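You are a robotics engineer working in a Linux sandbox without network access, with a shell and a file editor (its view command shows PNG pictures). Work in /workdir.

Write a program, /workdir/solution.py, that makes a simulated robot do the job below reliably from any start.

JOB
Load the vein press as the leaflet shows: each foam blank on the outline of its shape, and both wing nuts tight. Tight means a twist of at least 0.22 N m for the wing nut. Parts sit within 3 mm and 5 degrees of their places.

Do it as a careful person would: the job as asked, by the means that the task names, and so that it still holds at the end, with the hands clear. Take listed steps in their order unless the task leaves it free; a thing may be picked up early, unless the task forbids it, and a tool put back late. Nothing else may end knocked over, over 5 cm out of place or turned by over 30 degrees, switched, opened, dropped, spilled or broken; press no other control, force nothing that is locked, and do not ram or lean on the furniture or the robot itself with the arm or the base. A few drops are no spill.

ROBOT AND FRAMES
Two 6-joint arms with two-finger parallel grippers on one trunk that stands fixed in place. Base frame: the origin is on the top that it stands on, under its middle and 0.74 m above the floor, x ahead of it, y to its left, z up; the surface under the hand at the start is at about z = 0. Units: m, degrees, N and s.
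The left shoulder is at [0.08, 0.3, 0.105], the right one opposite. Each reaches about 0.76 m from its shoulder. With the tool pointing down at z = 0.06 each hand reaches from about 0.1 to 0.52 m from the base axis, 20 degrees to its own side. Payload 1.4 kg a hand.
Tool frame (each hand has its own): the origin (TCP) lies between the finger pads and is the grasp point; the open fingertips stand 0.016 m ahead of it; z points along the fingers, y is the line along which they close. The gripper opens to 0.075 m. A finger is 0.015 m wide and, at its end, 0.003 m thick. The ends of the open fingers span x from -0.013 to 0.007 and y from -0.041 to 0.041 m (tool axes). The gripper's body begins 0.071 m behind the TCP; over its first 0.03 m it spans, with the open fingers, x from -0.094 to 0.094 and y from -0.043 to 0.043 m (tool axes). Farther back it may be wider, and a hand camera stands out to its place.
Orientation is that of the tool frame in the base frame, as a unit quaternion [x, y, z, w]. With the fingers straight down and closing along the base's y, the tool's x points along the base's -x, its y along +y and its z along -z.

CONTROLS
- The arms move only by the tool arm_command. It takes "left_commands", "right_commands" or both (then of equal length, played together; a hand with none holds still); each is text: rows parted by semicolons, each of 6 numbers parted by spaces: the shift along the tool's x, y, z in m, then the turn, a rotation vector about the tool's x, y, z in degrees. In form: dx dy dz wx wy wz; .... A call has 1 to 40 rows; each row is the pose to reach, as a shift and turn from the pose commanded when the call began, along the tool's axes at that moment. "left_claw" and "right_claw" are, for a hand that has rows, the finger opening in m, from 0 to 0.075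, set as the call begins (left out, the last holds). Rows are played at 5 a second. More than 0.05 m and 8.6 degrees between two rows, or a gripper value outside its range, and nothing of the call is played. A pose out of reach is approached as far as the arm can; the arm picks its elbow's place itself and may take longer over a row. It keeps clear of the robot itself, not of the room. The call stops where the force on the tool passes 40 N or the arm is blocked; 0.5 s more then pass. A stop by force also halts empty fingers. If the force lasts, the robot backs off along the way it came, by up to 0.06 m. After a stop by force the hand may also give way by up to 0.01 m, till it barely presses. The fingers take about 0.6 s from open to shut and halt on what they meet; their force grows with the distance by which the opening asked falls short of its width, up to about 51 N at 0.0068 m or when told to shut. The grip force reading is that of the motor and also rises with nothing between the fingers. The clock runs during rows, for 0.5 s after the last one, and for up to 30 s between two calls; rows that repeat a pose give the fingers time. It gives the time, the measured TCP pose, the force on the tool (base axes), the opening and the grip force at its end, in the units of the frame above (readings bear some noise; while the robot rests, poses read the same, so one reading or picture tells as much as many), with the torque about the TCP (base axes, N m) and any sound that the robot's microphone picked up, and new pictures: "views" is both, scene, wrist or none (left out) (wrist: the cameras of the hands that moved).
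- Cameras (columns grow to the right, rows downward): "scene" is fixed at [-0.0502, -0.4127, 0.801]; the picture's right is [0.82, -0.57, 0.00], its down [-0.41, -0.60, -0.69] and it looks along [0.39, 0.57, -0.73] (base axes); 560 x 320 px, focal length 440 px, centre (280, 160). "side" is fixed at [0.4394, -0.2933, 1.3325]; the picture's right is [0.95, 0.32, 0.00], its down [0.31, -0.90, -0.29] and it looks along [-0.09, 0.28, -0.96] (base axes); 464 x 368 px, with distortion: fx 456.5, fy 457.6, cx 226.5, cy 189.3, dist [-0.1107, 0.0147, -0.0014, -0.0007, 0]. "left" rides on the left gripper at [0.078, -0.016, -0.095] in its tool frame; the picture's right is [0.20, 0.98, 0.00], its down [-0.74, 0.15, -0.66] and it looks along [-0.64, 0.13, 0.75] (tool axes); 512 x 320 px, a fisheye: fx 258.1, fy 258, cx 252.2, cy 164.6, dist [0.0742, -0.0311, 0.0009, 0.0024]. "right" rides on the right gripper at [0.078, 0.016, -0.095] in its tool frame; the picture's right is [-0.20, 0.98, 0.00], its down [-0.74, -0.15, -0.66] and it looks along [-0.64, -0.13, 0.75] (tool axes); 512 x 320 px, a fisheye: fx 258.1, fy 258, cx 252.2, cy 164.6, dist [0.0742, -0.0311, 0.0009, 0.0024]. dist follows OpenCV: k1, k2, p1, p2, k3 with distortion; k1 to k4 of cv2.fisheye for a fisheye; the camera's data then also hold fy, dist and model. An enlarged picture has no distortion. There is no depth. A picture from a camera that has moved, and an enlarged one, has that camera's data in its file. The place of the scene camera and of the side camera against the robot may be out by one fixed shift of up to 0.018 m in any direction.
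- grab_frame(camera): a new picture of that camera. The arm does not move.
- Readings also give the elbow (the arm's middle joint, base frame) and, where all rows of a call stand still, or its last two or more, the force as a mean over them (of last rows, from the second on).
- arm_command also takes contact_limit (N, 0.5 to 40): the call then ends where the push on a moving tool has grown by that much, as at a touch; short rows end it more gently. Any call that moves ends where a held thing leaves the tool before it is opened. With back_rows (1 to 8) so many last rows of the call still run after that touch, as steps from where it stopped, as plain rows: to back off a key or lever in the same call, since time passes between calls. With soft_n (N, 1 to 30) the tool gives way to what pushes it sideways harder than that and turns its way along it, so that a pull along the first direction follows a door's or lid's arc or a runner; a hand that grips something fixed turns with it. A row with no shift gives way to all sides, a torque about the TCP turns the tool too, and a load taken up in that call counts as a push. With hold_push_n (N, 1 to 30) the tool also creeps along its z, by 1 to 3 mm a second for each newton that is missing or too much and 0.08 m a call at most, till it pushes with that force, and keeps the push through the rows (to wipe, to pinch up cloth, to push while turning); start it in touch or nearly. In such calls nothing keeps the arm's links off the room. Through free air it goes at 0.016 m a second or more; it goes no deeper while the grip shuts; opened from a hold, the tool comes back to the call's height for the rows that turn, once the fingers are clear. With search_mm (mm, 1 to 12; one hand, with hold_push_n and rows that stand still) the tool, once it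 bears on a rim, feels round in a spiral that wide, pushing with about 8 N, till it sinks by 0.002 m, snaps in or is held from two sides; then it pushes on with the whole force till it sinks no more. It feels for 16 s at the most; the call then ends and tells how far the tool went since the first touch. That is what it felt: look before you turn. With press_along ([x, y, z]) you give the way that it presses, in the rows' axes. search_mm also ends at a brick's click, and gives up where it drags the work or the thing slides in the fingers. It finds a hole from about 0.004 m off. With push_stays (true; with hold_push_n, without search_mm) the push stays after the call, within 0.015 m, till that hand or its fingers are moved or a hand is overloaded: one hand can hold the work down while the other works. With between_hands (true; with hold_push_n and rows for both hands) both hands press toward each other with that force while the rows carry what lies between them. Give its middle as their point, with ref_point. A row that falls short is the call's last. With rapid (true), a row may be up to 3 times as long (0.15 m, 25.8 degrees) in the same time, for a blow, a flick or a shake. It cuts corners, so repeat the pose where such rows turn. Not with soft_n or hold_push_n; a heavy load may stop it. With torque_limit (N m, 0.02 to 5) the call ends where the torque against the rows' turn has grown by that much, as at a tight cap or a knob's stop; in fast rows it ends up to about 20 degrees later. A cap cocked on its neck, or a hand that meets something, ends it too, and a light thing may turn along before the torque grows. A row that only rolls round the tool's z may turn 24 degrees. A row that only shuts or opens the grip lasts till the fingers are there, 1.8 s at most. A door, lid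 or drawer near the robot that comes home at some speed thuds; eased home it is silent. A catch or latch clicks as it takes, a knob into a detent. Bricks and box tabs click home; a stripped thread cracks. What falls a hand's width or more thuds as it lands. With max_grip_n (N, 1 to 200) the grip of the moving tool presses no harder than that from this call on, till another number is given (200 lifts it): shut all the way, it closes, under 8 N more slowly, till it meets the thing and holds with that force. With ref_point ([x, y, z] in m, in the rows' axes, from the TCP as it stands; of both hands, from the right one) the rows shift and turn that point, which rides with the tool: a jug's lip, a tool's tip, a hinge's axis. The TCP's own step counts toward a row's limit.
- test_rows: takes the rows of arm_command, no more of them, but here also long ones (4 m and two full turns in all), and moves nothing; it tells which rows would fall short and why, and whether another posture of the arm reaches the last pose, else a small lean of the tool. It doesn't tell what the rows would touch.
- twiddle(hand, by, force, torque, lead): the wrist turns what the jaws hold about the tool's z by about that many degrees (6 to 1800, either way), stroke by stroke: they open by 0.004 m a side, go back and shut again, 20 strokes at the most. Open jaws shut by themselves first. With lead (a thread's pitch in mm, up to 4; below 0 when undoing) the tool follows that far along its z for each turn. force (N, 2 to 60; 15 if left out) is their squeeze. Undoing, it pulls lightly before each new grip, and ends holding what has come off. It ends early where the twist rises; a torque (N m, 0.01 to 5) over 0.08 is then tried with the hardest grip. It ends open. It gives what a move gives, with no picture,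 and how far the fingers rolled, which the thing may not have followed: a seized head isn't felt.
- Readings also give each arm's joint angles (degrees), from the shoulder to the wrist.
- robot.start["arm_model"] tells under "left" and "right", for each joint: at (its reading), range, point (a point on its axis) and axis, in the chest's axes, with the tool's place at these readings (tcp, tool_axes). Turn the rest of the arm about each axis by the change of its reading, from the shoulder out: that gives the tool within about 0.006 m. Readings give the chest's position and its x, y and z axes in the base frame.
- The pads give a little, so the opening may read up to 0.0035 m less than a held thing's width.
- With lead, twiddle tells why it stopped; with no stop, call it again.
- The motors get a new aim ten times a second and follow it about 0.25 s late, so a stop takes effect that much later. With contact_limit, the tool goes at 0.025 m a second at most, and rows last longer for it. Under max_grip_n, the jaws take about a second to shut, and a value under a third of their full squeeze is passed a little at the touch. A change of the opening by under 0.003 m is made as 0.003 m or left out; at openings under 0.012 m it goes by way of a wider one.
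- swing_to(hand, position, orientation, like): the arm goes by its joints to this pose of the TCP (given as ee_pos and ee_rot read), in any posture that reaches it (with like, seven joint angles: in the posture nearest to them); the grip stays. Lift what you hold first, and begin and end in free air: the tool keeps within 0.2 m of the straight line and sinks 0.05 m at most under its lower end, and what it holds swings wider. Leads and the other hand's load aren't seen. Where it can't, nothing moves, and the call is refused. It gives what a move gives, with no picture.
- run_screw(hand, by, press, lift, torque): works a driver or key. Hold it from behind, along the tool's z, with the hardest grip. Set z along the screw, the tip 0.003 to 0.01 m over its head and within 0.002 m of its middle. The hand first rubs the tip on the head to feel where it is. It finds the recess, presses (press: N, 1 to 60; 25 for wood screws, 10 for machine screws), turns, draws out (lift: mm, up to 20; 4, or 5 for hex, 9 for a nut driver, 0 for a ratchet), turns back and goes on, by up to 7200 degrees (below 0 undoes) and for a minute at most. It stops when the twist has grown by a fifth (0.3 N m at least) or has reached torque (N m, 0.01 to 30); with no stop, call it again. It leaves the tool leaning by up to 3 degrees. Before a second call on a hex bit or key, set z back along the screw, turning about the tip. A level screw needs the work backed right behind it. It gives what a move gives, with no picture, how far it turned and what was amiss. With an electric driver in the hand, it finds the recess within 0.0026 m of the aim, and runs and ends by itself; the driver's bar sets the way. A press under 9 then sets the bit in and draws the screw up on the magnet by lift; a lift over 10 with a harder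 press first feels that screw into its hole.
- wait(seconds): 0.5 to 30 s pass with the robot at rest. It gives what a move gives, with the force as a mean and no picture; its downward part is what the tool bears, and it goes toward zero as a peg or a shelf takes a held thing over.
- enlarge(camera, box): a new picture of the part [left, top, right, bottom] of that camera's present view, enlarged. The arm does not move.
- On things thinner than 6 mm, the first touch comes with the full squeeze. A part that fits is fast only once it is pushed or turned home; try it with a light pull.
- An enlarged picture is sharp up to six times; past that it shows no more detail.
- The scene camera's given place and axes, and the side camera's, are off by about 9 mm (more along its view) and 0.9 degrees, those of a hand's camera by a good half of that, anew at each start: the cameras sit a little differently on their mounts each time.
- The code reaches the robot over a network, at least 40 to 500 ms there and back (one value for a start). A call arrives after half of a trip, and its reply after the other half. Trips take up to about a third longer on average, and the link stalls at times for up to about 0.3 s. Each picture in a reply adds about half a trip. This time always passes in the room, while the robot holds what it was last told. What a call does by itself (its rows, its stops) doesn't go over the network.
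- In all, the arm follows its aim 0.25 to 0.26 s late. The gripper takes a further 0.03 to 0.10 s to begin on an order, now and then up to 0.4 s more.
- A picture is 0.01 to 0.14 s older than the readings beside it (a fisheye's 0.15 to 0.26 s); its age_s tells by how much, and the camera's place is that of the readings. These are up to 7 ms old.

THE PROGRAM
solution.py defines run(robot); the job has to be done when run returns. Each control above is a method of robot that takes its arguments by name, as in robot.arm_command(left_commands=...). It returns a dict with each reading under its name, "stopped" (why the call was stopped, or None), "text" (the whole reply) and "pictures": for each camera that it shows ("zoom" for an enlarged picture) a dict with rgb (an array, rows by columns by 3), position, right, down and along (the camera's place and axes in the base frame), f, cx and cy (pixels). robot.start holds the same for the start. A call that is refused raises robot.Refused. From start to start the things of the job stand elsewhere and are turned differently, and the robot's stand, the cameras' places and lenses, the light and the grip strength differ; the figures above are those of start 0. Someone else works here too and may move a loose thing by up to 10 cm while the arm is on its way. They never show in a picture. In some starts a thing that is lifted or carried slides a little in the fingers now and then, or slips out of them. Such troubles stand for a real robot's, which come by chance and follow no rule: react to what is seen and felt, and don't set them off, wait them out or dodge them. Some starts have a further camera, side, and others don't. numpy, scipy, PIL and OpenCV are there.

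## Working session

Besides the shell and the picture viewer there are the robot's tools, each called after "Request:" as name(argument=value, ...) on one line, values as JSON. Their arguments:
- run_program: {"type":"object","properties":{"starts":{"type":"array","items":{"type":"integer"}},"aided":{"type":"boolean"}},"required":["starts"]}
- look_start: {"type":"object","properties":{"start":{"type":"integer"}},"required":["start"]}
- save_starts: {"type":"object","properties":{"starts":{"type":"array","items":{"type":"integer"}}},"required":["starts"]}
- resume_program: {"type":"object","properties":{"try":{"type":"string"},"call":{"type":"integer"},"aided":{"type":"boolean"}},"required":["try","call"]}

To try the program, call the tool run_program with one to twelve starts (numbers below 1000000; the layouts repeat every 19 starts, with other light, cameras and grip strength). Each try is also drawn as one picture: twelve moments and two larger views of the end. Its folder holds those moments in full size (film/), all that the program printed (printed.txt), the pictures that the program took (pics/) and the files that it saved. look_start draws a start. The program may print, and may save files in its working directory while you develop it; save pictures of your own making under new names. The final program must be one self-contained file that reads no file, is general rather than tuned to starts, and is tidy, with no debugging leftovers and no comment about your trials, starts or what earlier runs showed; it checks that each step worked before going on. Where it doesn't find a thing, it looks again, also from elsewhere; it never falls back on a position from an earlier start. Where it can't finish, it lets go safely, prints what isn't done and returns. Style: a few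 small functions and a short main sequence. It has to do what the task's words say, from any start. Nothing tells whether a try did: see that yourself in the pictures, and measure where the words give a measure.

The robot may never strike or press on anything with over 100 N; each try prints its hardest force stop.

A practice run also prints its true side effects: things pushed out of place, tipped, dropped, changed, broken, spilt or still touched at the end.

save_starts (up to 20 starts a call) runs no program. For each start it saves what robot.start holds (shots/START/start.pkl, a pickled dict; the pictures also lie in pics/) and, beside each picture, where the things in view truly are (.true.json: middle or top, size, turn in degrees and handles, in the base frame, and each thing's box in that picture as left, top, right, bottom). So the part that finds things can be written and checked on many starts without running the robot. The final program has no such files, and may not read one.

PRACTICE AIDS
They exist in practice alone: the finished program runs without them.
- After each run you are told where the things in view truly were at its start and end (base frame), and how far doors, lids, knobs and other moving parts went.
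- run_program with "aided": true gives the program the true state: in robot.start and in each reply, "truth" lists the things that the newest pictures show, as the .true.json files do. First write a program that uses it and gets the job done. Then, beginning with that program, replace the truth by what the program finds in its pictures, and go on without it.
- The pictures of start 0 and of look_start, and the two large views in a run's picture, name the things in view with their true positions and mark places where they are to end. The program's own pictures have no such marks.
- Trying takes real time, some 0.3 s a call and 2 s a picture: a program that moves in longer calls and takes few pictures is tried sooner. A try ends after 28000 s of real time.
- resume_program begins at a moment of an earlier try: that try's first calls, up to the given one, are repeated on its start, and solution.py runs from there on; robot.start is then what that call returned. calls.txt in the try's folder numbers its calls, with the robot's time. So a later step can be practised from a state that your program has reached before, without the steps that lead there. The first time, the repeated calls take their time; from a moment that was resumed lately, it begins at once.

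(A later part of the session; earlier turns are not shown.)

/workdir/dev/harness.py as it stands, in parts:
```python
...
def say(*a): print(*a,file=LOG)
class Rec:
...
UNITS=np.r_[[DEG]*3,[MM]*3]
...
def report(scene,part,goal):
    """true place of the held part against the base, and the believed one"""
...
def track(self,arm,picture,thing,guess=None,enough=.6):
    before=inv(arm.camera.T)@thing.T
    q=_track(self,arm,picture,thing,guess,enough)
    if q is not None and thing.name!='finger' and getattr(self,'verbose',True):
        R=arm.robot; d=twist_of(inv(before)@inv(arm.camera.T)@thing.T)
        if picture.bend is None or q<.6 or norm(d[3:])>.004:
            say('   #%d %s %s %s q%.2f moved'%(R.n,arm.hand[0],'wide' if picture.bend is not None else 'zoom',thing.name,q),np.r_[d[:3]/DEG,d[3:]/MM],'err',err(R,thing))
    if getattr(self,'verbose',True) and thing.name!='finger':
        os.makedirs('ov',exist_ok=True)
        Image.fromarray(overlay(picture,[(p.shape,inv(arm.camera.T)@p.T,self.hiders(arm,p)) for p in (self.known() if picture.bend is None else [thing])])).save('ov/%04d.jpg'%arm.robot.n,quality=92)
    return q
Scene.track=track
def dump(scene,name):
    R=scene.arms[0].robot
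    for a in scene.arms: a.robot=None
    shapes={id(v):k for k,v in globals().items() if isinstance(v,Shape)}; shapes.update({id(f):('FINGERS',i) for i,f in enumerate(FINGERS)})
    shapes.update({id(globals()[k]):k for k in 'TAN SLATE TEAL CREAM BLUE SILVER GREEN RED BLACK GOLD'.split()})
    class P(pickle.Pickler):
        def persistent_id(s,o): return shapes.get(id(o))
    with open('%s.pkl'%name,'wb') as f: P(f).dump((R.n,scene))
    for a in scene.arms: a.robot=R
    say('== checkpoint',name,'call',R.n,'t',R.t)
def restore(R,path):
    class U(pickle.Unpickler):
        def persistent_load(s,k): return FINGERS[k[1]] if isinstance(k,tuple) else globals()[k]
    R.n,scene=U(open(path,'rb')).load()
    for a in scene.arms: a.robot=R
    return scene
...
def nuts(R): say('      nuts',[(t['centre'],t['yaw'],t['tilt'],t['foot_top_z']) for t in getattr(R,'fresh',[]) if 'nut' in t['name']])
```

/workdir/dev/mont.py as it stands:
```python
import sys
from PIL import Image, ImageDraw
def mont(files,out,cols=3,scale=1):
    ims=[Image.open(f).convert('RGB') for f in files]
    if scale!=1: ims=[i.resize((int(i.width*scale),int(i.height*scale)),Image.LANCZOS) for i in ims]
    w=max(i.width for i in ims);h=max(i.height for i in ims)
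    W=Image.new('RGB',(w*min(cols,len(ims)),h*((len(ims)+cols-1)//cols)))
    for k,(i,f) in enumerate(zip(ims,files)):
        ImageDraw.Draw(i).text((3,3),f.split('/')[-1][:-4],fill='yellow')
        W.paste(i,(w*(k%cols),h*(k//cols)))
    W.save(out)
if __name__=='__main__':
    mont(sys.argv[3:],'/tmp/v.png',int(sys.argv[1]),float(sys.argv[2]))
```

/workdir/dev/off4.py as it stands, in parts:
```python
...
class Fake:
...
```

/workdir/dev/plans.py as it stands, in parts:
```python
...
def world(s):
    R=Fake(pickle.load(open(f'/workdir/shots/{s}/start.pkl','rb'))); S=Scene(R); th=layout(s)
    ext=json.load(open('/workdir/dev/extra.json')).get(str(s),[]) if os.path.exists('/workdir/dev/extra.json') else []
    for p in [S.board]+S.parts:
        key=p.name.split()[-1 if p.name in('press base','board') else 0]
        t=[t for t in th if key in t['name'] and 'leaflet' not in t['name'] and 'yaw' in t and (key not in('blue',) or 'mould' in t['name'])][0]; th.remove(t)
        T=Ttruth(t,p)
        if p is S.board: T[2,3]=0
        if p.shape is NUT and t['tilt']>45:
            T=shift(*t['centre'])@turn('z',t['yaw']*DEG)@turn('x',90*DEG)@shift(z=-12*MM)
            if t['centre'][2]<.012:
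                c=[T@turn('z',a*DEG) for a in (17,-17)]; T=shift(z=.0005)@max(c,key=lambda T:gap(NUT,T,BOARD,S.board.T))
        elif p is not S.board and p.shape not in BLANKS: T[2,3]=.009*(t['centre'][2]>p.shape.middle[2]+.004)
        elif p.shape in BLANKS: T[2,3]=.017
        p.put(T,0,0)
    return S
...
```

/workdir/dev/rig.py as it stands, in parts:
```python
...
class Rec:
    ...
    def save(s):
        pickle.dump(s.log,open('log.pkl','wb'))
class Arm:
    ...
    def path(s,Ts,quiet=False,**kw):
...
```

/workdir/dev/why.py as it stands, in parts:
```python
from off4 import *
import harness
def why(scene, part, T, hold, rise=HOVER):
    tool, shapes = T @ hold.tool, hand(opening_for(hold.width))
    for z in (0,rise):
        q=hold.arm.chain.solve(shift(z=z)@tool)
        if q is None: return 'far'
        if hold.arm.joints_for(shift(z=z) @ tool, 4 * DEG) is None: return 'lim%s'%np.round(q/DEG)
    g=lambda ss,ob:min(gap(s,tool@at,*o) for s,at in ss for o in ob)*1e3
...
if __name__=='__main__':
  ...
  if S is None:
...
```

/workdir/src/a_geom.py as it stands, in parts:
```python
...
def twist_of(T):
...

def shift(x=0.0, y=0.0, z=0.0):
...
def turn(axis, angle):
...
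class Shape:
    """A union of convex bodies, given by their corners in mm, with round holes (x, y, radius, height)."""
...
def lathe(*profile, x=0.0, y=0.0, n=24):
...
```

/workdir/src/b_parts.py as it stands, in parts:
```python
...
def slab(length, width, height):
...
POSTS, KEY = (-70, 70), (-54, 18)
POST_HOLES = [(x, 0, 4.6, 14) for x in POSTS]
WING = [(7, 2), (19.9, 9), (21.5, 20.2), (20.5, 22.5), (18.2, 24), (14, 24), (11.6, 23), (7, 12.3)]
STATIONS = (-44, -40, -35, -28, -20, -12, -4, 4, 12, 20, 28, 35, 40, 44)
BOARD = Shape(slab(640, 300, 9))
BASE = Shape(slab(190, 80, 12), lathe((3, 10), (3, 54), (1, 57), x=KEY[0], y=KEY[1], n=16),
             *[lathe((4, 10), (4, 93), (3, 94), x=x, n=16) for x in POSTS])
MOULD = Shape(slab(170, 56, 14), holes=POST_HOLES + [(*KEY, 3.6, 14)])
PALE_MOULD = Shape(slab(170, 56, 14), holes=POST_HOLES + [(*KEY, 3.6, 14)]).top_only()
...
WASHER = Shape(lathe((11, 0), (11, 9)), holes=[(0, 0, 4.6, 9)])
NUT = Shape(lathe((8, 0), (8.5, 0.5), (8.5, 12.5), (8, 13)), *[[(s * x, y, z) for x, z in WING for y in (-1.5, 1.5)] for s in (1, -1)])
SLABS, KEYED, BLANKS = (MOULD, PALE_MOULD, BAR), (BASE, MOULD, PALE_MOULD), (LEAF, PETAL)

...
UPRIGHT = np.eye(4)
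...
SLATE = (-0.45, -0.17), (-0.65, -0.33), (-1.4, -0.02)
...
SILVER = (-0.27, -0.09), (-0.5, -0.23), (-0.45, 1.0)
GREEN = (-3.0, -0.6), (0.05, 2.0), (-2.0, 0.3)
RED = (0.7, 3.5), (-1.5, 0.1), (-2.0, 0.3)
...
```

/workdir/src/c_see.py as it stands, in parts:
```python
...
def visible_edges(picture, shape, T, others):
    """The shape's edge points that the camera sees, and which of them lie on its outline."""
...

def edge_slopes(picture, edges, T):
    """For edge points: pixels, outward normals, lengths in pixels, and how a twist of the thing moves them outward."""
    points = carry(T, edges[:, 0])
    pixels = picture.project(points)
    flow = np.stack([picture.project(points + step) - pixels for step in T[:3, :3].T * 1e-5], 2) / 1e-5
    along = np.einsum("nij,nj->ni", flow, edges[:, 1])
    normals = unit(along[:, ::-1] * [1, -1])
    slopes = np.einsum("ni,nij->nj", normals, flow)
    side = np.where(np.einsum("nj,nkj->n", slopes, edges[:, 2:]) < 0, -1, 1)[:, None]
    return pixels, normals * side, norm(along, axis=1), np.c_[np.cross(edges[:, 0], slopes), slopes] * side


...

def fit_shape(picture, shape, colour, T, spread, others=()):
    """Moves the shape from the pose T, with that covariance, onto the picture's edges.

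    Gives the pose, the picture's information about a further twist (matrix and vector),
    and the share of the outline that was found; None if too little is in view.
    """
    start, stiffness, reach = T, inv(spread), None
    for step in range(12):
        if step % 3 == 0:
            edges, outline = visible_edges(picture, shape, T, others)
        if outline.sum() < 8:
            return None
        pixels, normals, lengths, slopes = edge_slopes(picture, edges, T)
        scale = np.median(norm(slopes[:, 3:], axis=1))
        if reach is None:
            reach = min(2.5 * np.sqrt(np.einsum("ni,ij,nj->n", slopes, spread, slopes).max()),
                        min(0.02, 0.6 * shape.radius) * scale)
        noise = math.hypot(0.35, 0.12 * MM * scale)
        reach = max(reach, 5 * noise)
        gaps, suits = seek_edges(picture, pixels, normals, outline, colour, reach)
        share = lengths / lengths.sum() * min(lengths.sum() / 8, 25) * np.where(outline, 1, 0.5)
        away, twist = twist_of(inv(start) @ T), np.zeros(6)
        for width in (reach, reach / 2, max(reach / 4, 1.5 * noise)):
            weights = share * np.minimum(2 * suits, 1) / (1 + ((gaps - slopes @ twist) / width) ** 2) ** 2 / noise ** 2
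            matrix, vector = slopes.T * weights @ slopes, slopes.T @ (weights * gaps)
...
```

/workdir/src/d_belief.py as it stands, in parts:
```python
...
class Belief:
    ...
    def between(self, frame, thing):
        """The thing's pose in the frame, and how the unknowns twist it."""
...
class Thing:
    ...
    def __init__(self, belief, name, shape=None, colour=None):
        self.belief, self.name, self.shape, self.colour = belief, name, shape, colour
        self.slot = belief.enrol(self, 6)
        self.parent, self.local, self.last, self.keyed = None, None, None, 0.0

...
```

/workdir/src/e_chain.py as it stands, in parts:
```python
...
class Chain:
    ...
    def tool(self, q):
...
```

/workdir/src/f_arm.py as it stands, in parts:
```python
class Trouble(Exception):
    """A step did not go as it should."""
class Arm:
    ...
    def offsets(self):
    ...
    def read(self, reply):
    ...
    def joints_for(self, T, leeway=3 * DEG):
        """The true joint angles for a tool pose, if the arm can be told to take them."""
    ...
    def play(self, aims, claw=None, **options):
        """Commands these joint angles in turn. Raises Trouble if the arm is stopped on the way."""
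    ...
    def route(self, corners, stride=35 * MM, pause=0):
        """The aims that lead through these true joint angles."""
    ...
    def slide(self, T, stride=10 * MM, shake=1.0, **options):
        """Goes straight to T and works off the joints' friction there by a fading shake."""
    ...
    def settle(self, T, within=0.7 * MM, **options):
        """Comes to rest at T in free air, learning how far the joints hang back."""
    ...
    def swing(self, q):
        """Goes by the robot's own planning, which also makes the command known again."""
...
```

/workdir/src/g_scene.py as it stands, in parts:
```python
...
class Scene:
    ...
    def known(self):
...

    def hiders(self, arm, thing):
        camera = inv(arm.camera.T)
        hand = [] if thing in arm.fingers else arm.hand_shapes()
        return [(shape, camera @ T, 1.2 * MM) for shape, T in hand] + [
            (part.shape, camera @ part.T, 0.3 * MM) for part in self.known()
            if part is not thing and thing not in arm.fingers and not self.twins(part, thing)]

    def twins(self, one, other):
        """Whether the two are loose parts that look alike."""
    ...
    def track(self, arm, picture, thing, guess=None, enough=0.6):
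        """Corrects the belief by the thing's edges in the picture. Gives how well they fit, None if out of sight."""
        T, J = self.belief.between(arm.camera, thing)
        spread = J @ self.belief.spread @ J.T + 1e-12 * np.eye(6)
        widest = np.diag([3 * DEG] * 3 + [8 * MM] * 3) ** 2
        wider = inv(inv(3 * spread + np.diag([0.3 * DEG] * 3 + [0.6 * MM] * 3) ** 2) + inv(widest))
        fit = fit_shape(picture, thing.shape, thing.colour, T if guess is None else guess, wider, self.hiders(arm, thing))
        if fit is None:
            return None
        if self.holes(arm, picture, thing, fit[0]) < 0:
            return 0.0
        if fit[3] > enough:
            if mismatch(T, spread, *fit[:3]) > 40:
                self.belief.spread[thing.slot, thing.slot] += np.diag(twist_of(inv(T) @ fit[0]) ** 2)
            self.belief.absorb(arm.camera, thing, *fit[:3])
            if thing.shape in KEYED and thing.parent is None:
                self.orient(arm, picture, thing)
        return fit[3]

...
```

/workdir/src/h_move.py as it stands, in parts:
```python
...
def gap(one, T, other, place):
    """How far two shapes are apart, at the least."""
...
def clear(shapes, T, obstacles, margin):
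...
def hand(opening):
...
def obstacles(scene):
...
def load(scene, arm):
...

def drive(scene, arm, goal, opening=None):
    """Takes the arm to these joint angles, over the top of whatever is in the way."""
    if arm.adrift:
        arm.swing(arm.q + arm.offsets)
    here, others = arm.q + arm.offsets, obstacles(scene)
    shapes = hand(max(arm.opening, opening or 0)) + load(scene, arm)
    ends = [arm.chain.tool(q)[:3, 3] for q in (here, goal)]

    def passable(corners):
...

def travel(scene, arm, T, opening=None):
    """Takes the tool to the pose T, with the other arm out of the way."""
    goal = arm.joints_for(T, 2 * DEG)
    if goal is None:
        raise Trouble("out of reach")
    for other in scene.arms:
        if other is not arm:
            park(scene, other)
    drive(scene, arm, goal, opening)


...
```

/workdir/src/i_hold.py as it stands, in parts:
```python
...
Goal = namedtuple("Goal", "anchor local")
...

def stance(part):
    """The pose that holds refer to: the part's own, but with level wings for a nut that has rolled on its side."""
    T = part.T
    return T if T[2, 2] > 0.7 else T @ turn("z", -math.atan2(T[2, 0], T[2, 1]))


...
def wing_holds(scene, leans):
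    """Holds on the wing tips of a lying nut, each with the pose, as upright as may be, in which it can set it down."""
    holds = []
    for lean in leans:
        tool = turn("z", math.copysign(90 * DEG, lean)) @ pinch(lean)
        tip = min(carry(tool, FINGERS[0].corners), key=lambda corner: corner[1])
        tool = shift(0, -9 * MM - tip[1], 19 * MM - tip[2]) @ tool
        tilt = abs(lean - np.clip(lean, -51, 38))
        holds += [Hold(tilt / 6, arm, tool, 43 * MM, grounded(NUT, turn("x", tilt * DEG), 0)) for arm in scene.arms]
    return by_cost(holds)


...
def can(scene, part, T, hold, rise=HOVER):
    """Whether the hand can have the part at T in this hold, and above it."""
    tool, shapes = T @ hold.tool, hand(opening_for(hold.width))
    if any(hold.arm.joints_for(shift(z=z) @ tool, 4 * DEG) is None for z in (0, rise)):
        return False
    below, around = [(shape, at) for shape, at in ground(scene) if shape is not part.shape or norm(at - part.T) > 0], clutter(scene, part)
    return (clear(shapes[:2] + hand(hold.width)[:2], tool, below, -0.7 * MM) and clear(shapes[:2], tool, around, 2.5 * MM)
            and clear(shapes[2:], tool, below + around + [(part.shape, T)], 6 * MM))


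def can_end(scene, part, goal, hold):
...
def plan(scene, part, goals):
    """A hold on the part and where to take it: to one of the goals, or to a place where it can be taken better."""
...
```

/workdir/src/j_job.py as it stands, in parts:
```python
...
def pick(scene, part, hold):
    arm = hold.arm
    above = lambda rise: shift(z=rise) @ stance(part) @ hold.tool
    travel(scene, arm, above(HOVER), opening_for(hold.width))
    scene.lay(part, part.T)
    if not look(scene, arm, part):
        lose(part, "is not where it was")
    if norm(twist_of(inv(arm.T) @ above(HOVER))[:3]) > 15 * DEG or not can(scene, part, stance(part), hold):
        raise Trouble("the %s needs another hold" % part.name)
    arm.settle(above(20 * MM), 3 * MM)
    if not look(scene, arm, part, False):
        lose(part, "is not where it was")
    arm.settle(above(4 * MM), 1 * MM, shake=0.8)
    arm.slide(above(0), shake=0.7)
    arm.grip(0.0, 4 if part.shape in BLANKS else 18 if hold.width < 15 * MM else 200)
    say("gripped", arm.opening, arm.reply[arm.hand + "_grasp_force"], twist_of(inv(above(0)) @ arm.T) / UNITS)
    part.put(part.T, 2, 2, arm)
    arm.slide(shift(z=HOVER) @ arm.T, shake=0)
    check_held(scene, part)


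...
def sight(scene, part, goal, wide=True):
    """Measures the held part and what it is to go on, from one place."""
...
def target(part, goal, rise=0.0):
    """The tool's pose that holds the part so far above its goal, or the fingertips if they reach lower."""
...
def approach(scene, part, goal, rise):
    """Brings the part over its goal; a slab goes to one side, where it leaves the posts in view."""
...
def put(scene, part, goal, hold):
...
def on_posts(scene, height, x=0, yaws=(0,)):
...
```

```bash
cd /workdir; python3 - <<'EOF'
p='src/i_hold.py'; s=open(p).read()
s=s.replace("-9 * MM - tip[1]","-8.5 * MM - tip[1]")
s=s.replace('''def stance(part):
    """The pose that holds refer to: the part's own, but with level wings for a nut that has rolled on its side."""
    T = part.T
    return T if T[2, 2] > 0.7 else T @ turn("z", -math.atan2(T[2, 0], T[2, 1]))
''','''def stance(part, kept=0.0):
    """The pose that holds refer to: the part's own, but for a lying nut with only that share of its roll."""
    T = part.T
    if T[2, 2] > 0.7:
        return T
    roll = math.atan2(T[2, 0], T[2, 1])
    return T @ turn("z", kept * math.sin(roll) * math.copysign(1, T[2, 1]) - roll)
''')
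open(p,'w').write(s)
p='src/j_job.py'; s=open(p).read()
s=s.replace("shift(z=rise) @ stance(part) @ hold.tool","shift(z=rise) @ stance(part, 0.3) @ hold.tool")
s=s.replace("18 if hold.width < 15 * MM else 200","18 if part.T[2, 2] < 0.7 else 200")
s=s.replace(" or not can(scene, part, stance(part), hold):",":")
open(p,'w').write(s)
EOF
cat > solution.py <<'EOF'
import sys; sys.path.insert(0,'/workdir/dev')
from harness import *
def run(robot):
    R=Rec(robot); scene=restore(R,'/workdir/runs/019_start19/put0.pkl')
    try:
        part=min(scene.nuts,key=lambda n:n.T[1,3])
        goals=on_posts(scene,94,70,range(0,360,10))
        while 1:
            hold,goal=plan(scene,part,goals)
            if goal.anchor is scene.base: break
            pick(scene,part,hold); put(scene,part,goal,hold); nuts(R)
        ok=[can_end(scene,part,g,hold) for g in goals]; say(''.join('.#'[k] for k in ok))
        k=[i for i in range(36) if ok[i] and not ok[(i+1)%36]][0]; goal=goals[k-1]
        pick(scene,part,hold); nuts(R)
        arm=hold.arm; rise=20*MM
        approach(scene, part, goal, rise)
        arm.settle(target(part, goal, rise - 8 * MM), 1 * MM)
        sight(scene, part, goal, False)
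        arm.settle(target(part, goal, 4 * MM), 0.5 * MM)
        sight(scene, part, goal, False)
        report(scene, part, goal)
        arm.settle(target(part, goal, 3 * MM), 0.5 * MM)
        report(scene, part, goal); scene.goal=goal; dump(scene,'over')
        for h in (-1,-4,-8):
            arm.slide(target(part, goal, h*MM), shake=0.7); say(h,arm.reply['left_ft_force']); report(scene, part, goal)
        dump(scene,'down')
    except Exception: say(traceback.format_exc())
EOF
python3 - <<'EOF'
import re
p='/workdir/dev/harness.py'; s=open(p).read()
s=s.replace("    class P(pickle.Pickler)","    if hasattr(scene,'goal'): scene.goal=tuple(scene.goal)\n    class P(pickle.Pickler)")
s=s.replace("    for a in scene.arms: a.robot=R\n    return scene","    for a in scene.arms: a.robot=R\n    if hasattr(scene,'goal'): scene.goal=Goal(*scene.goal)\n    return scene")
open(p,'w').write(s)
EOF
```

```text
(no output)
```

Request:
resume_program(try="019_start19", call=373, aided=true)

```text
start 19: the program ran to its end; ended at 828 s after 12 calls; force stops 0; side effects: press wing is still touched; picture: runs/024_start19/film.png
truly, at the start (base frame, m): press base middle [0.33, 0.1, 0.056], turned -90.0 degrees; teal mould middle [0.355, 0.315, 0.016], turned -90.0 degrees; foam leaf blank middle [0.363, -0.071, 0.019], turned -90.0 degrees; cream mould middle [0.45, 0.315, 0.016], turned -90.0 degrees; foam petal blank middle [0.275, -0.07, 0.019], turned -90.0 degrees; blue mould middle [0.216, 0.399, 0.016], turned 117.0 degrees; clamp bar middle [0.455, 0.1, 0.016], turned -90.0 degrees; thick washer middle [0.418, -0.064, 0.014], turned -152.0 degrees; thick washer middle [0.43, -0.016, 0.014], turned -139.0 degrees; wing nut middle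 [0.351, -0.188, 0.018], turned 83.0 degrees; wing nut middle [0.192, 0.04, 0.008], turned 115.0 degrees; red plug middle [0.376, -0.409, 0.007], turned -90.0 degrees; red plug middle [0.376, -0.481, 0.007], turned -90.0 degrees; press work board middle [0.35, 0.1, 0.009], turned -90.0 degrees; red lead middle [0.267, -0.445, 0.003]; vein press leaflet middle [0.605, 0.137, 0.133], turned -90.0 degrees
truly, at the end (base frame, m): press base middle [0.33, 0.1, 0.056], turned -90.0 degrees; teal mould middle [0.33, 0.1, 0.03], turned -90.0 degrees; cream mould middle [0.33, 0.101, 0.047], turned -90.0 degrees; blue mould middle [0.33, 0.1, 0.064], turned -90.0 degrees; clamp bar middle [0.33, 0.1, 0.078], turned -90.0 degrees; thick washer middle [0.33, 0.03, 0.089], turned -158.0 degrees; thick washer middle [0.33, 0.17, 0.089], turned 128.0 degrees; wing nut middle [0.252, 0.01, 0.054], turned -1.0 degrees; wing nut middle [0.192, 0.04, 0.008], turned 115.0 degrees; press work board middle [0.35, 0.1, 0.009], turned -90.0 degrees; vein press leaflet middle [0.605, 0.137, 0.133], turned -90.0 degrees; red plug middle [0.376, -0.409, 0.007], turned -90.0 degrees; red lead middle [0.267, -0.445, 0.003]
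```

```bash
cd /workdir; cat runs/024_start19/log.txt | cut -c1-170; cd runs/024_start19/ov; python3 /workdir/dev/mont.py 4 0.6 $(ls | tail -n 8)
```

```text
   #376 r zoom wing nut q0.98 moved [ 0.2  0.2 -0.1 -0.2  0.4  0.4] err [3.1 3.6 0.5 0.2]
   #378 r zoom wing nut q0.99 moved [ 0.2  0.1 -0.1 -0.9 -0.4 -0.2] err [2.5 3.8 0.5 0.3]
gripped 0.0415 14.6 [ 0.1 -0.5 -0.4 -3.2 -1.  -0.7]
   #385 r zoom wing nut q0.79 moved [ 0.3 -0.2  0.2 -0.1  0.1 -0.1] err [3.3 3.2 0.3 0.3]
Traceback (most recent call last):
  File "solution.py", line 11, in run
    pick(scene,part,hold); put(scene,part,goal,hold); nuts(R)
                           ~~~^^^^^^^^^^^^^^^^^^^^^^
  File "/workdir/src/j_job.py", line 116, in put
    (thread if goal.anchor is scene.base else set_down)(scene, part, goal)
    ~~~~~~~~~~~~~~~~~~~~~~~~~~~~~~~~~~~~~~~~~~~~~~~~~~~^^^^^^^^^^^^^^^^^^^
  File "/workdir/src/j_job.py", line 83, in set_down
    approach(scene, part, goal, rise)
    ~~~~~~~~^^^^^^^^^^^^^^^^^^^^^^^^^
  File "/workdir/src/j_job.py", line 76, in approach
    travel(scene, arm, start)
    ~~~~~~^^^^^^^^^^^^^^^^^^^
  File "/workdir/src/h_move.py", line 88, in travel
    drive(scene, arm, goal, opening)
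    ~~~~~^^^^^^^^^^^^^^^^^^^^^^^^^^^
  File "/workdir/src/h_move.py", line 75, in drive
    raise Trouble("no free way for the %s arm" % arm.hand)
harness.Trouble: no free way for the right arm
```

View /tmp/v.png

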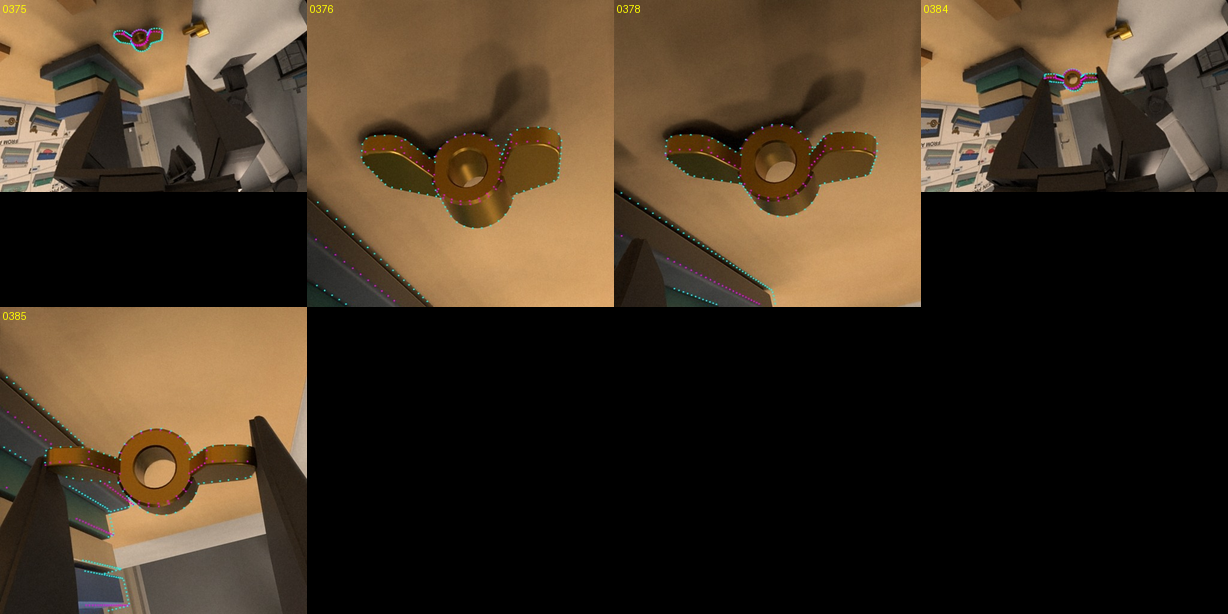

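```bash
cd /workdir; python3 - <<'EOF'
p='src/h_move.py'; s=open(p).read()
old=s[s.index("def drive("):s.index("def travel(")]
new='''def search(free, here, goal, scatter):
    """Joint angles that lead from here to the goal by free legs: two random trees are grown until they meet."""
    trees = [[here]], [[goal]]
    for count in range(1200):
        grown, other = trees[count % 2], trees[1 - count % 2]
        aim = scatter(grown[0][0], count)
        path = min(grown, key=lambda path: norm(path[-1] - aim))
        if free(path[-1], aim):
            grown.append(path + [aim])
            link = min(other, key=lambda path: norm(path[-1] - aim))
            if free(aim, link[-1]):
                return (grown[-1] + link[::-1])[::-1 if count % 2 else 1][1:]
    raise Trouble("no free way")


def drive(scene, arm, goal, opening=None):
    """Takes the arm to these joint angles, over the top of whatever is in the way."""
    if arm.adrift:
        arm.swing(arm.q + arm.offsets)
    here, others = arm.q + arm.offsets, obstacles(scene)
    shapes = hand(max(arm.opening, opening or 0)) + load(scene, arm)
    low, high = (arm.chain.range + arm.offsets[:, None] + [3 * DEG, -3 * DEG]).T
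    room = [min(gap(shape, arm.chain.tool(q) @ at, *other) for shape, at in shapes for other in others) for q in (here, goal)]
    if room[1] < 2 * MM:
        raise Trouble("no room for the hand")

    def margin(q):
        return min(25 * MM, *(np.minimum(room, 12 * MM) - 2 * MM + 0.04 * norm([q - here, q - goal], axis=1)))

    def free(first, last):
        return all(clear(shapes, arm.chain.tool(q), others, margin(q)) for q in arm.between(first, last, 15 * MM)[::-1])

    def scatter(q, count):
        lift = np.array([0, -0.7, -0.5, 0.3, 0, 0]) * (8, 16, 28, 45)[count // 2 % 4]
        return np.clip(q + (lift + scene.dice.normal(0, min(count / 8, norm(lift) / 2), 6)) * DEG, low, high)

    aims = arm.route([goal] if free(here, goal) else search(free, here, goal, scatter), 45 * MM)
    arm.play(aims + aims[-1:] * 2, claw=opening)


'''
s=s.replace(old,new); open(p,'w').write(s)
EOF
cd dev; cat > t2.py <<'EOF'
from why import *
R=Fake(None); S=restore(R,'/workdir/runs/019_start19/put0.pkl')
nut=min(S.nuts,key=lambda n:n.T[1,3])
hold,goal=plan(S,nut,on_posts(S,94,70,range(0,360,10))); arm=hold.arm
print(twist_of(goal.anchor.T@goal.local)/UNITS)
Arm.play=lambda s,aims,**k: print(len(aims),'rows; z',[round(s.chain.tool(q)[2,3]*1e3) for q in aims])
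arm.q=arm.aim=arm.joints_for(shift(z=HOVER)@stance(nut)@hold.tool)-arm.offsets
nut.put(shift(z=HOVER)@nut.T,0,0,arm)
for k in range(4):
    t0=time.time(); drive(S,arm,arm.joints_for(target(nut,goal,HOVER))); print(time.time()-t0)
T=target(nut,goal,HOVER)
print([[round(gap(s,T@at,*o)*1e3) for o in obstacles(S)] for s,at in hand(.05)])
EOF
python3 t2.py
```

```text
[  9.1   5.2  59.8 253.3  33.5  10.4]Traceback (most recent call last):
  File "/workdir/dev/t2.py", line 10, in <module>
    t0=time.time(); drive(S,arm,arm.joints_for(target(nut,goal,HOVER))); print(time.time()-t0)
                    ~~~~~^^^^^^^^^^^^^^^^^^^^^^^^^^^^^^^^^^^^^^^^^^^^^^
  File "/workdir/src/h_move.py", line 73, in drive
    raise Trouble("no room for the hand")
harness.Trouble: no room for the hand
```

```bash
cd /workdir/dev; sed -i 's/^for k in range(4):/for z in (0,.02,.045):\n    T=target(nut,goal,z); print([[round(gap(s,T@at,*o)*1e3) for o in obstacles(S)] for s,at in hand(.05)[2:]])\nfor k in range(0):/' t2.py; python3 t2.py
```

```text
[  9.1   5.2  59.8 253.3  33.5  10.4]
[[21, 31, 47, 59, 59, 59, 71, 73, 64, 77, 114, 47, 259, 66, 28], [50, 57, 66, 101, 82, 92, 33, 35, 92, 39, 71, -19, 250, 86, 47]]
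[[41, 42, 47, 60, 59, 59, 71, 74, 65, 77, 114, 47, 268, 77, 38], [32, 68, 73, 112, 92, 103, 33, 35, 102, 39, 71, -19, 259, 101, 67]]
[[41, 32, 47, 60, 59, 59, 71, 74, 65, 77, 114, 47, 278, 90, 31], [57, 48, 35, 114, 106, 113, 33, 35, 116, 39, 71, -19, 270, 40, 46]]
[[62, 55, 37, 49, 48, 49, 60, 80, 71, 67, 138, 76, 251, 47, 51], [66, 57, 44, 36, 22, 33, 38, 35, 35, 53, 72, 97, 232, 53, 62], [41, 32, 47, 60, 59, 59, 71, 74, 65, 77, 114, 47, 278, 90, 31], [57, 48, 35, 114, 106, 113, 33, 35, 116, 39, 71, -19, 270, 40, 46]]
```

```bash
cd /workdir/dev; sed -i 's/^for z in (0,.02,.045):/goal=Goal(S.board, grounded(NUT, goal.local @ hold.tool @ nut.local, BOARD_TOP))\nfor z in (0,.02,.045):/; s/range(0):/range(4):/' t2.py; python3 t2.py
```

```text
[  9.1   5.2  59.8 253.3  33.5  10.4]
[[24, 21, 37, 50, 49, 50, 61, 59, 53, 73, 93, 56, 251, 36, 31], [52, 47, 57, 90, 70, 80, 69, 96, 85, 34, 46, 8, 239, 87, 58]]
[[44, 34, 38, 50, 49, 50, 61, 59, 53, 73, 93, 56, 260, 36, 43], [33, 63, 72, 98, 81, 92, 81, 104, 95, 34, 46, 8, 248, 100, 75]]
[[42, 33, 38, 50, 50, 50, 61, 59, 53, 73, 93, 56, 270, 36, 37], [58, 49, 36, 105, 95, 97, 96, 106, 99, 34, 46, 8, 259, 41, 54]]
31 rows; z [96, 124, 151, 179, 214, 249, 281, 313, 344, 374, 355, 336, 317, 297, 277, 258, 238, 220, 202, 185, 169, 154, 140, 127, 115, 104, 94, 85, 76, 76, 76]
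0.23784494400024414
31 rows; z [96, 124, 150, 177, 219, 261, 296, 330, 361, 392, 373, 354, 333, 312, 292, 271, 251, 231, 212, 194, 177, 161, 146, 132, 119, 107, 96, 85, 76, 76, 76]
0.542011022567749
30 rows; z [96, 124, 151, 179, 221, 262, 299, 334, 368, 350, 332, 313, 294, 275, 256, 237, 219, 201, 185, 169, 154, 140, 128, 116, 105, 94, 85, 76, 76, 76]
0.2669949531555176
30 rows; z [96, 124, 149, 175, 216, 257, 297, 336, 373, 355, 336, 316, 297, 277, 257, 238, 220, 202, 185, 170, 155, 141, 128, 116, 105, 94, 85, 76, 76, 76]
0.257366418838501
[[65, 57, 40, 52, 51, 52, 63, 76, 66, 68, 127, 73, 255, 49, 53], [65, 44, 38, 33, 19, 27, 26, 47, 40, 45, 55, 111, 219, 62, 60], [42, 33, 38, 50, 50, 50, 61, 59, 53, 73, 93, 56, 270, 36, 37], [58, 49, 36, 105, 95, 97, 96, 106, 99, 34, 46, 8, 259, 41, 54]]
```

```bash
cd /workdir; python3 - <<'EOF'
p='src/i_hold.py'; s=open(p).read()
s=s.replace("and clear(shapes[2:], tool, below + around + [(part.shape, T)], 6 * MM))","and clear(shapes[2:], tool, below + [(part.shape, T)], 7 * MM) and clear(shapes[2:], tool, around, 14 * MM))")
open(p,'w').write(s)
EOF
```

```text
(no output)
```

Request:
resume_program(try="019_start19", call=373, aided=true)

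```text
start 19: the program ran to its end; ended at 920 s after 51 calls; force stops 0; side effects: press wing is still touched; picture: runs/025_start19/film.png
truly, at the start (base frame, m): press base middle [0.33, 0.1, 0.056], turned -90.0 degrees; teal mould middle [0.355, 0.315, 0.016], turned -90.0 degrees; foam leaf blank middle [0.363, -0.071, 0.019], turned -90.0 degrees; cream mould middle [0.45, 0.315, 0.016], turned -90.0 degrees; foam petal blank middle [0.275, -0.07, 0.019], turned -90.0 degrees; blue mould middle [0.216, 0.399, 0.016], turned 117.0 degrees; clamp bar middle [0.455, 0.1, 0.016], turned -90.0 degrees; thick washer middle [0.418, -0.064, 0.014], turned -152.0 degrees; thick washer middle [0.43, -0.016, 0.014], turned -139.0 degrees; wing nut middle [0.351, -0.188, 0.018], turned 83.0 degrees; wing nut middle [0.192, 0.04, 0.008], turned 115.0 degrees; red plug middle [0.376, -0.409, 0.007], turned -90.0 degrees; red plug middle [0.376, -0.481, 0.007], turned -90.0 degrees; press work board middle [0.35, 0.1, 0.009], turned -90.0 degrees; red lead middle [0.267, -0.445, 0.003]; vein press leaflet middle [0.605, 0.137, 0.133], turned -90.0 degrees
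truly, at the end (base frame, m): press base middle [0.33, 0.1, 0.056], turned -90.0 degrees; teal mould middle [0.33, 0.1, 0.03], turned -90.0 degrees; cream mould middle [0.33, 0.101, 0.047], turned -90.0 degrees; blue mould middle [0.33, 0.1, 0.064], turned -90.0 degrees; clamp bar middle [0.33, 0.1, 0.078], turned -90.0 degrees; thick washer middle [0.33, 0.03, 0.089], turned -158.0 degrees; thick washer middle [0.33, 0.17, 0.089], turned 128.0 degrees; wing nut middle [0.334, 0.03, 0.133], turned -156.0 degrees; wing nut middle [0.192, 0.04, 0.008], turned 115.0 degrees; press work board middle [0.35, 0.1, 0.009], turned -90.0 degrees; red lead middle [0.267, -0.445, 0.003]; red plug middle [0.376, -0.409, 0.007], turned -90.0 degrees; red plug middle [0.376, -0.481, 0.007], turned -90.0 degrees; white plug middle [0.376, -0.558, 0.007], turned -90.0 degrees; vein press leaflet middle [0.605, 0.137, 0.133], turned -90.0 degrees
```

```bash
cd /workdir; cat runs/025_start19/log.txt | cut -c1-170; cd runs/025_start19/ov; python3 /workdir/dev/mont.py 4 0.6 $(ls | tail -n 8)
```

```text
   #376 r zoom wing nut q0.95 moved [ 0.2  0.6 -0.6 -0.4  0.6  0.5] err [2.8 3.8 0.5 0.1]
   #378 r zoom wing nut q0.98 moved [ 0.1  0.2 -0.1 -0.9 -0.  -0.2] err [2.2 3.8 0.5 0.2]
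gripped 0.0415 15.3 [ 0.3 -0.3 -0.3 -2.9 -0.2 -1.6]
   #387 r zoom wing nut q0.91 moved [ 0.1  0.   0.  -0.1  0.2  0.2] err [2.2 3.4 0.9 0.4]
   #390 r zoom wing nut q0.97 moved [ 0.1  0.1  0.1 -0.  -0.  -0.2] err [4.2 3.3 0.5 0.7]
   #392 r zoom wing nut q0.95 moved [-0.1  0.  -0.1  0.1 -0.1 -0.2] err [3.9 3.6 0.7 1.4]
   #397 REPORT wing nut believed [ 121.9 -105.6   15.7  -70.9   21.3] true [ 124. -104.   16.  -71.   21.]
   #399 REPORT wing nut believed [ 122.  -104.8   14.5  -71.    21.4] true [ 124. -104.   15.  -71.   21.]
   #403 r zoom wing nut q0.93 moved [ 0.9 -0.1  0.  -0.2  0.3  1.4] err [3.2 3.1 0.1 1.3]
      nuts [([0.229, -0.028, 0.021], -161.0, 0, [0.009, 0.033]), ([0.192, 0.04, 0.008], 115.0, 90, [-0.006, 0.023])]
...............################.....
   #407 l zoom wing nut q0.78 moved [ 0.5 -0.1  0.5  0.9  0.2  1.3] err [-0.3  2.4  0.   1.2]
   #409 l zoom wing nut q0.68 moved [ 0.2 -0.   0.2 -0.9  0.2  0.6] err [0.2 3.  0.  1.4]
gripped 0.0157 50.9 [ 0.2 -0.3 -0.  -0.7 -0.7  0.4]
   #417 l wide wing nut q0.56 moved [-0. -0.  0. -0.  0.  0.] err [0.1 3.6 0.6 1.4]
   #418 l zoom wing nut q0.68 moved [ 2.9 -1.9 -3.4  1.4  0.9  0.5] err [-0.7  2.9  1.1 -2.1]
      nuts [([0.229, -0.027, 0.057], -161.0, 1, [0.044, 0.069]), ([0.192, 0.04, 0.008], 115.0, 90, [-0.006, 0.023])]
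   #421 l wide press base q0.60 moved [-0.  0.  0. -0.  0.  0.] err [-0.  0.  0.  0.]
   #422 l zoom press base q0.67 moved [-0.6  0.5 -0.1 -1.9 -3.1 -2.5] err [0. 0. 0. 0.]
   #423 l zoom press base q0.72 moved [ 0.4  0.2  0.3 -1.1  1.4 -0.7] err [-0. -0.  0.  0.]
   #424 l zoom wing nut q0.58 moved [-0.  0.  0.  0. -0. -0.] err [-3.1 -0.6  3.8 -4.2]
Traceback (most recent call last):
  File "solution.py", line 16, in run
    approach(scene, part, goal, rise)
    ~~~~~~~~^^^^^^^^^^^^^^^^^^^^^^^^^
  File "/workdir/src/j_job.py", line 78, in approach
    sight(scene, part, goal)
    ~~~~~^^^^^^^^^^^^^^^^^^^
  File "/workdir/src/j_job.py", line 59, in sight
    check_held(scene, part, False)
    ~~~~~~~~~~^^^^^^^^^^^^^^^^^^^^
  File "/workdir/src/j_job.py", line 17, in check_held
    raise Trouble("the %s has slipped" % part.name)
harness.Trouble: the wing nut has slipped
```

View /tmp/v.png

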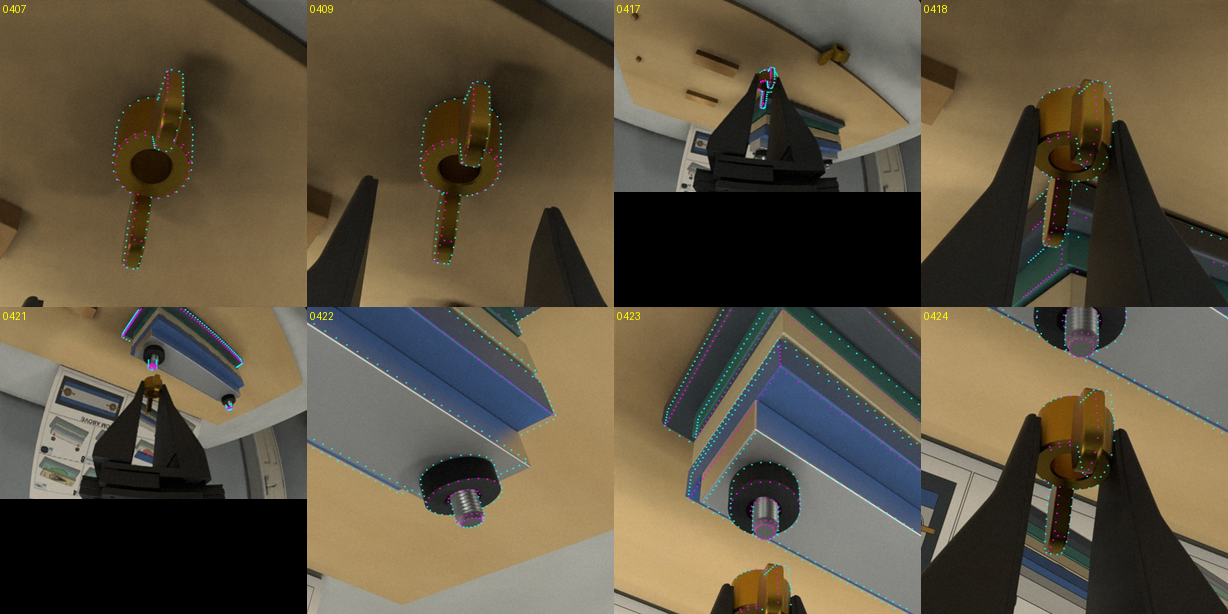

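```bash
cd /workdir; python3 - <<'EOF'
from PIL import Image
fs=['018_start19/ov/0347.jpg','018_start19/ov/0378.jpg','024_start19/ov/0376.jpg','025_start19/ov/0407.jpg']
W=Image.new('RGB',(1400,1400))
for k,f in enumerate(fs):
    im=Image.open('runs/'+f).crop((80,100,440,460)).resize((700,700),Image.BICUBIC).point(lambda v:255*(v/255)**.7)
    W.paste(im,(700*(k%2),700*(k//2)))
W.resize((1200,1200)).save('/tmp/v.png')
EOF
```

```text
(no output)
```

View /tmp/v.png

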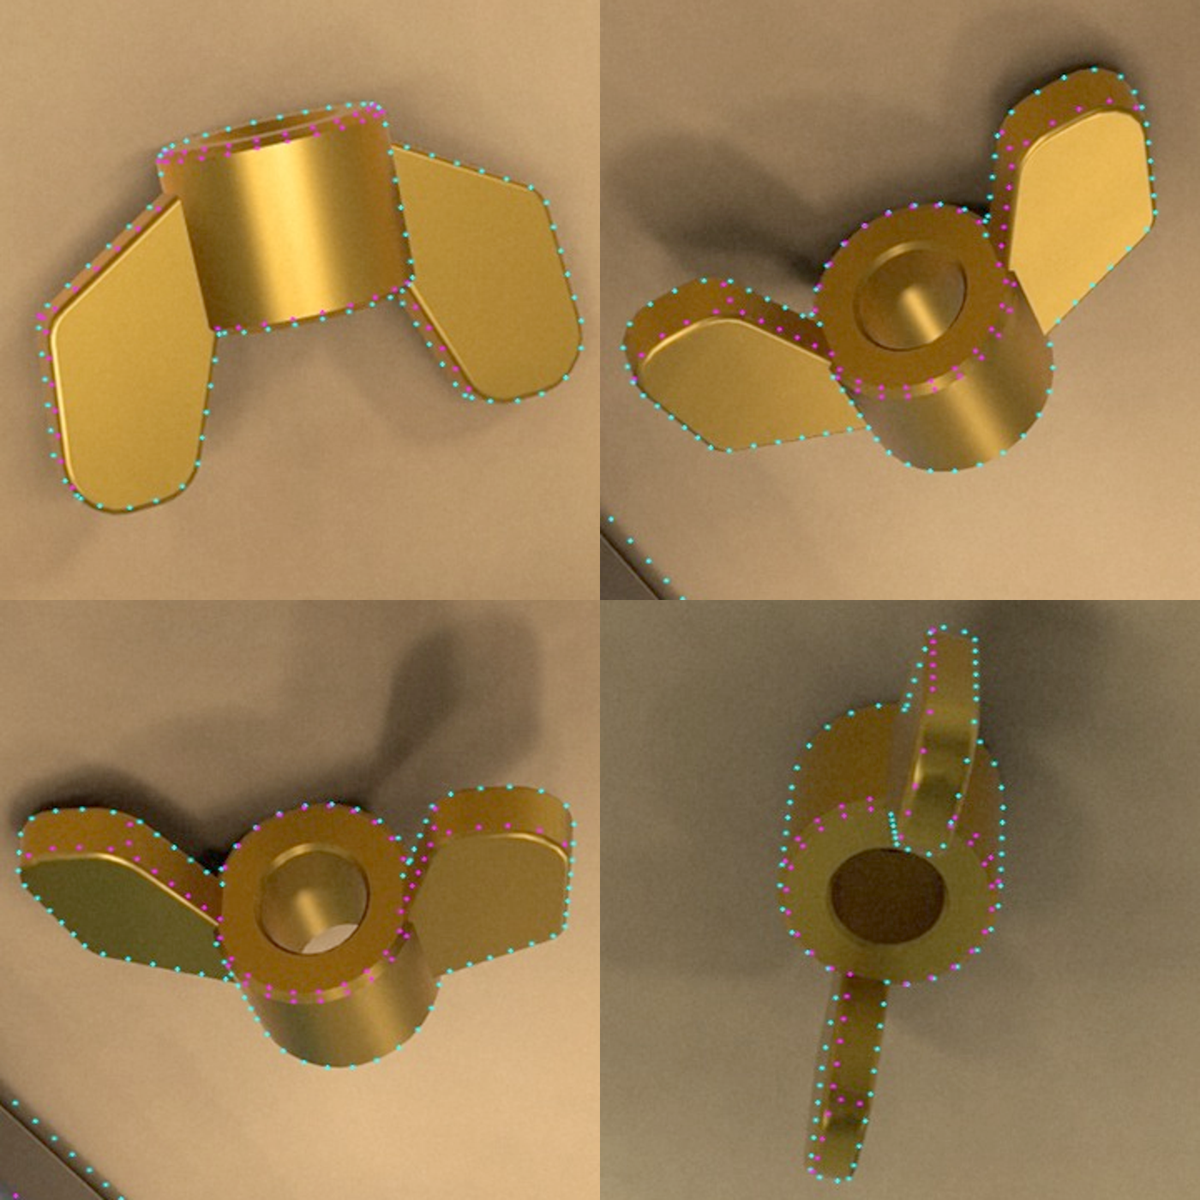

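```bash
cd /workdir; python3 - <<'EOF'
p='src/b_parts.py'; s=open(p).read()
s=s.replace('''BASE = Shape(slab(190, 80, 12), lathe((3, 10), (3, 54), (1, 57), x=KEY[0], y=KEY[1], n=16),
             *[lathe((4, 10), (4, 93), (3, 94), x=x, n=16) for x in POSTS])
''','''RODS = [lathe((4, 12), (4, 93), (3, 94), x=x, n=16) for x in POSTS]
PLATE, STUDS = Shape(slab(190, 80, 12)), Shape(*RODS)
BASE = Shape(slab(190, 80, 12), lathe((3, 10), (3, 54), (1, 57), x=KEY[0], y=KEY[1], n=16), *RODS)
''')
s=s.replace('''NUT = Shape(lathe((8, 0), (8.5, 0.5), (8.5, 12.5), (8, 13)), *[[(s * x, y, z) for x, z in WING for y in (-1.5, 1.5)] for s in (1, -1)])''',
'''NUT = Shape(lathe((8, 0), (8.5, 0.5), (8.5, 12.5), (8, 13)),
            *[[(side * x, y, z) for x, z in WING for y in (-1.9, 1.9)] for side in (1, -1)], holes=[(0, 0, 4.5, 13)])''')
s=s.replace("WING = [(7, 2), (19.9, 9), (21.5, 20.2), (20.5, 22.5), (18.2, 24), (14, 24), (11.6, 23), (7, 12.3)]",
"WING = [(7, 2), (19.8, 9), (21.3, 20.2), (20.3, 22.4), (18.1, 23.8), (14, 23.8), (11.7, 22.8), (7, 12.1)]")
s=s.replace("GREEN = (","STEEL = (-0.35, -0.03), (-0.55, -0.12), (-1.0, 1.0)\nGREEN = (")
open(p,'w').write(s)

p='src/c_see.py'; s=open(p).read()
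s=s.replace('''def edge_slopes(''','''def visible_pieces(picture, pieces, T, others):
    """The same for a body of several pieces (shape, colour, place), with the colour's ranges for each point."""
    found = []
    for piece in pieces:
        shape, colour, at = piece
        rest = [(other[0], T @ other[2], 0.3 * MM) for other in pieces if other is not piece]
        edges, outline = visible_edges(picture, shape, T @ at, [*others, *rest])
        edges = edges @ at[:3, :3].T
        edges[:, 0] += at[:3, 3]
        found.append((edges, outline, np.broadcast_to(colour, (len(edges), 3, 2))))
    edges, outline, colours = map(np.concatenate, zip(*found))
    return edges, outline, colours.transpose(1, 2, 0)[..., None]


def edge_slopes(''')
s=s.replace('''def fit_shape(picture, shape, colour, T, spread, others=()):
    """Moves the shape from''','''def fit_shape(picture, pieces, T, spread, others=()):
    """Moves a body from''')
s=s.replace("edges, outline = visible_edges(picture, shape, T, others)\n        if outline","edges, outline, colour = visible_pieces(picture, pieces, T, others)\n        if outline")
s=s.replace("0.6 * shape.radius","0.6 * pieces[0][0].radius")
open(p,'w').write(s)

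p='src/g_scene.py'; s=open(p).read()
s=s.replace("fit_shape(picture, thing.shape, thing.colour, ","fit_shape(picture, self.pieces(thing), ")
s=s.replace('''    def hiders(self, arm, thing):''','''    def pieces(self, thing):
        """What moves with the thing and shows where it is: for the base, all that has been put on its posts."""
        if thing is not self.base:
            return [(thing.outline or thing.shape, thing.colour, UPRIGHT)]
        return [(PLATE, SLATE, UPRIGHT), (STUDS, STEEL, UPRIGHT)] + [
            (part.shape, part.colour, part.local) for part in self.known()
            if part.parent is thing and part.shape in (*SLABS, WASHER)]

    def hiders(self, arm, thing):''')
s=s.replace('''            if part is not thing and thing not in arm.fingers and not self.twins(part, thing)]''','''            if part is not thing and thing not in arm.fingers and not self.twins(part, thing)
            and (part.parent is not thing or part.shape is NUT)]''')
open(p,'w').write(s)
p='src/d_belief.py'; s=open(p).read()
s=s.replace("self.parent, self.local, self.last, self.keyed = None, None, None, 0.0","self.parent, self.local, self.last, self.outline, self.keyed = None, None, None, None, 0.0")
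open(p,'w').write(s)
p='dev/harness.py'; s=open(p).read()
s=s.replace("SILVER GREEN","SILVER STEEL GREEN")
s=s.replace("    if hasattr(scene,'goal'): scene.goal=Goal","    for t in scene.belief.members: t.__dict__.setdefault('outline',None)\n    if hasattr(scene,'goal'): scene.goal=Goal")
s=s.replace("        os.makedirs('ov',exist_ok=True)\n","""        os.makedirs('ov',exist_ok=True)
        if thing.shape is NUT and picture.bend is None and q: pickle.dump((picture.rgb.astype(np.uint8),picture.f,picture.centre,picture.tan,inv(arm.camera.T)@thing.T,[inv(arm.camera.T)@f.T for f in arm.fingers],q),open('ov/nut%04d.pkl'%arm.robot.n,'wb'))
""")
s=s.replace("[(p.shape,inv(arm.camera.T)@p.T,self.hiders(arm,p)) for p in","[(p.outline or p.shape,inv(arm.camera.T)@p.T,self.hiders(arm,p)) for p in")
open(p,'w').write(s)
EOF
grep -n "fit_shape" src/*.py; grep -n "" runs/025_start19/calls.txt | sed -n '403,406p'
```

```text
src/c_see.py:118:def fit_shape(picture, pieces, T, spread, others=()):
src/g_scene.py:106:        fit = fit_shape(picture, self.pieces(thing), T if guess is None else guess, wider, self.hiders(arm, thing))
src/g_scene.py:197:                fit = fit_shape(picture, self.pieces(thing), guess, spread, self.hiders(arm, thing))
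403:403 873.7 s enlarge
404:404 878.1 s arm_command
405:405 882.6 s arm_command
406:406 883.1 s grab_frame
```

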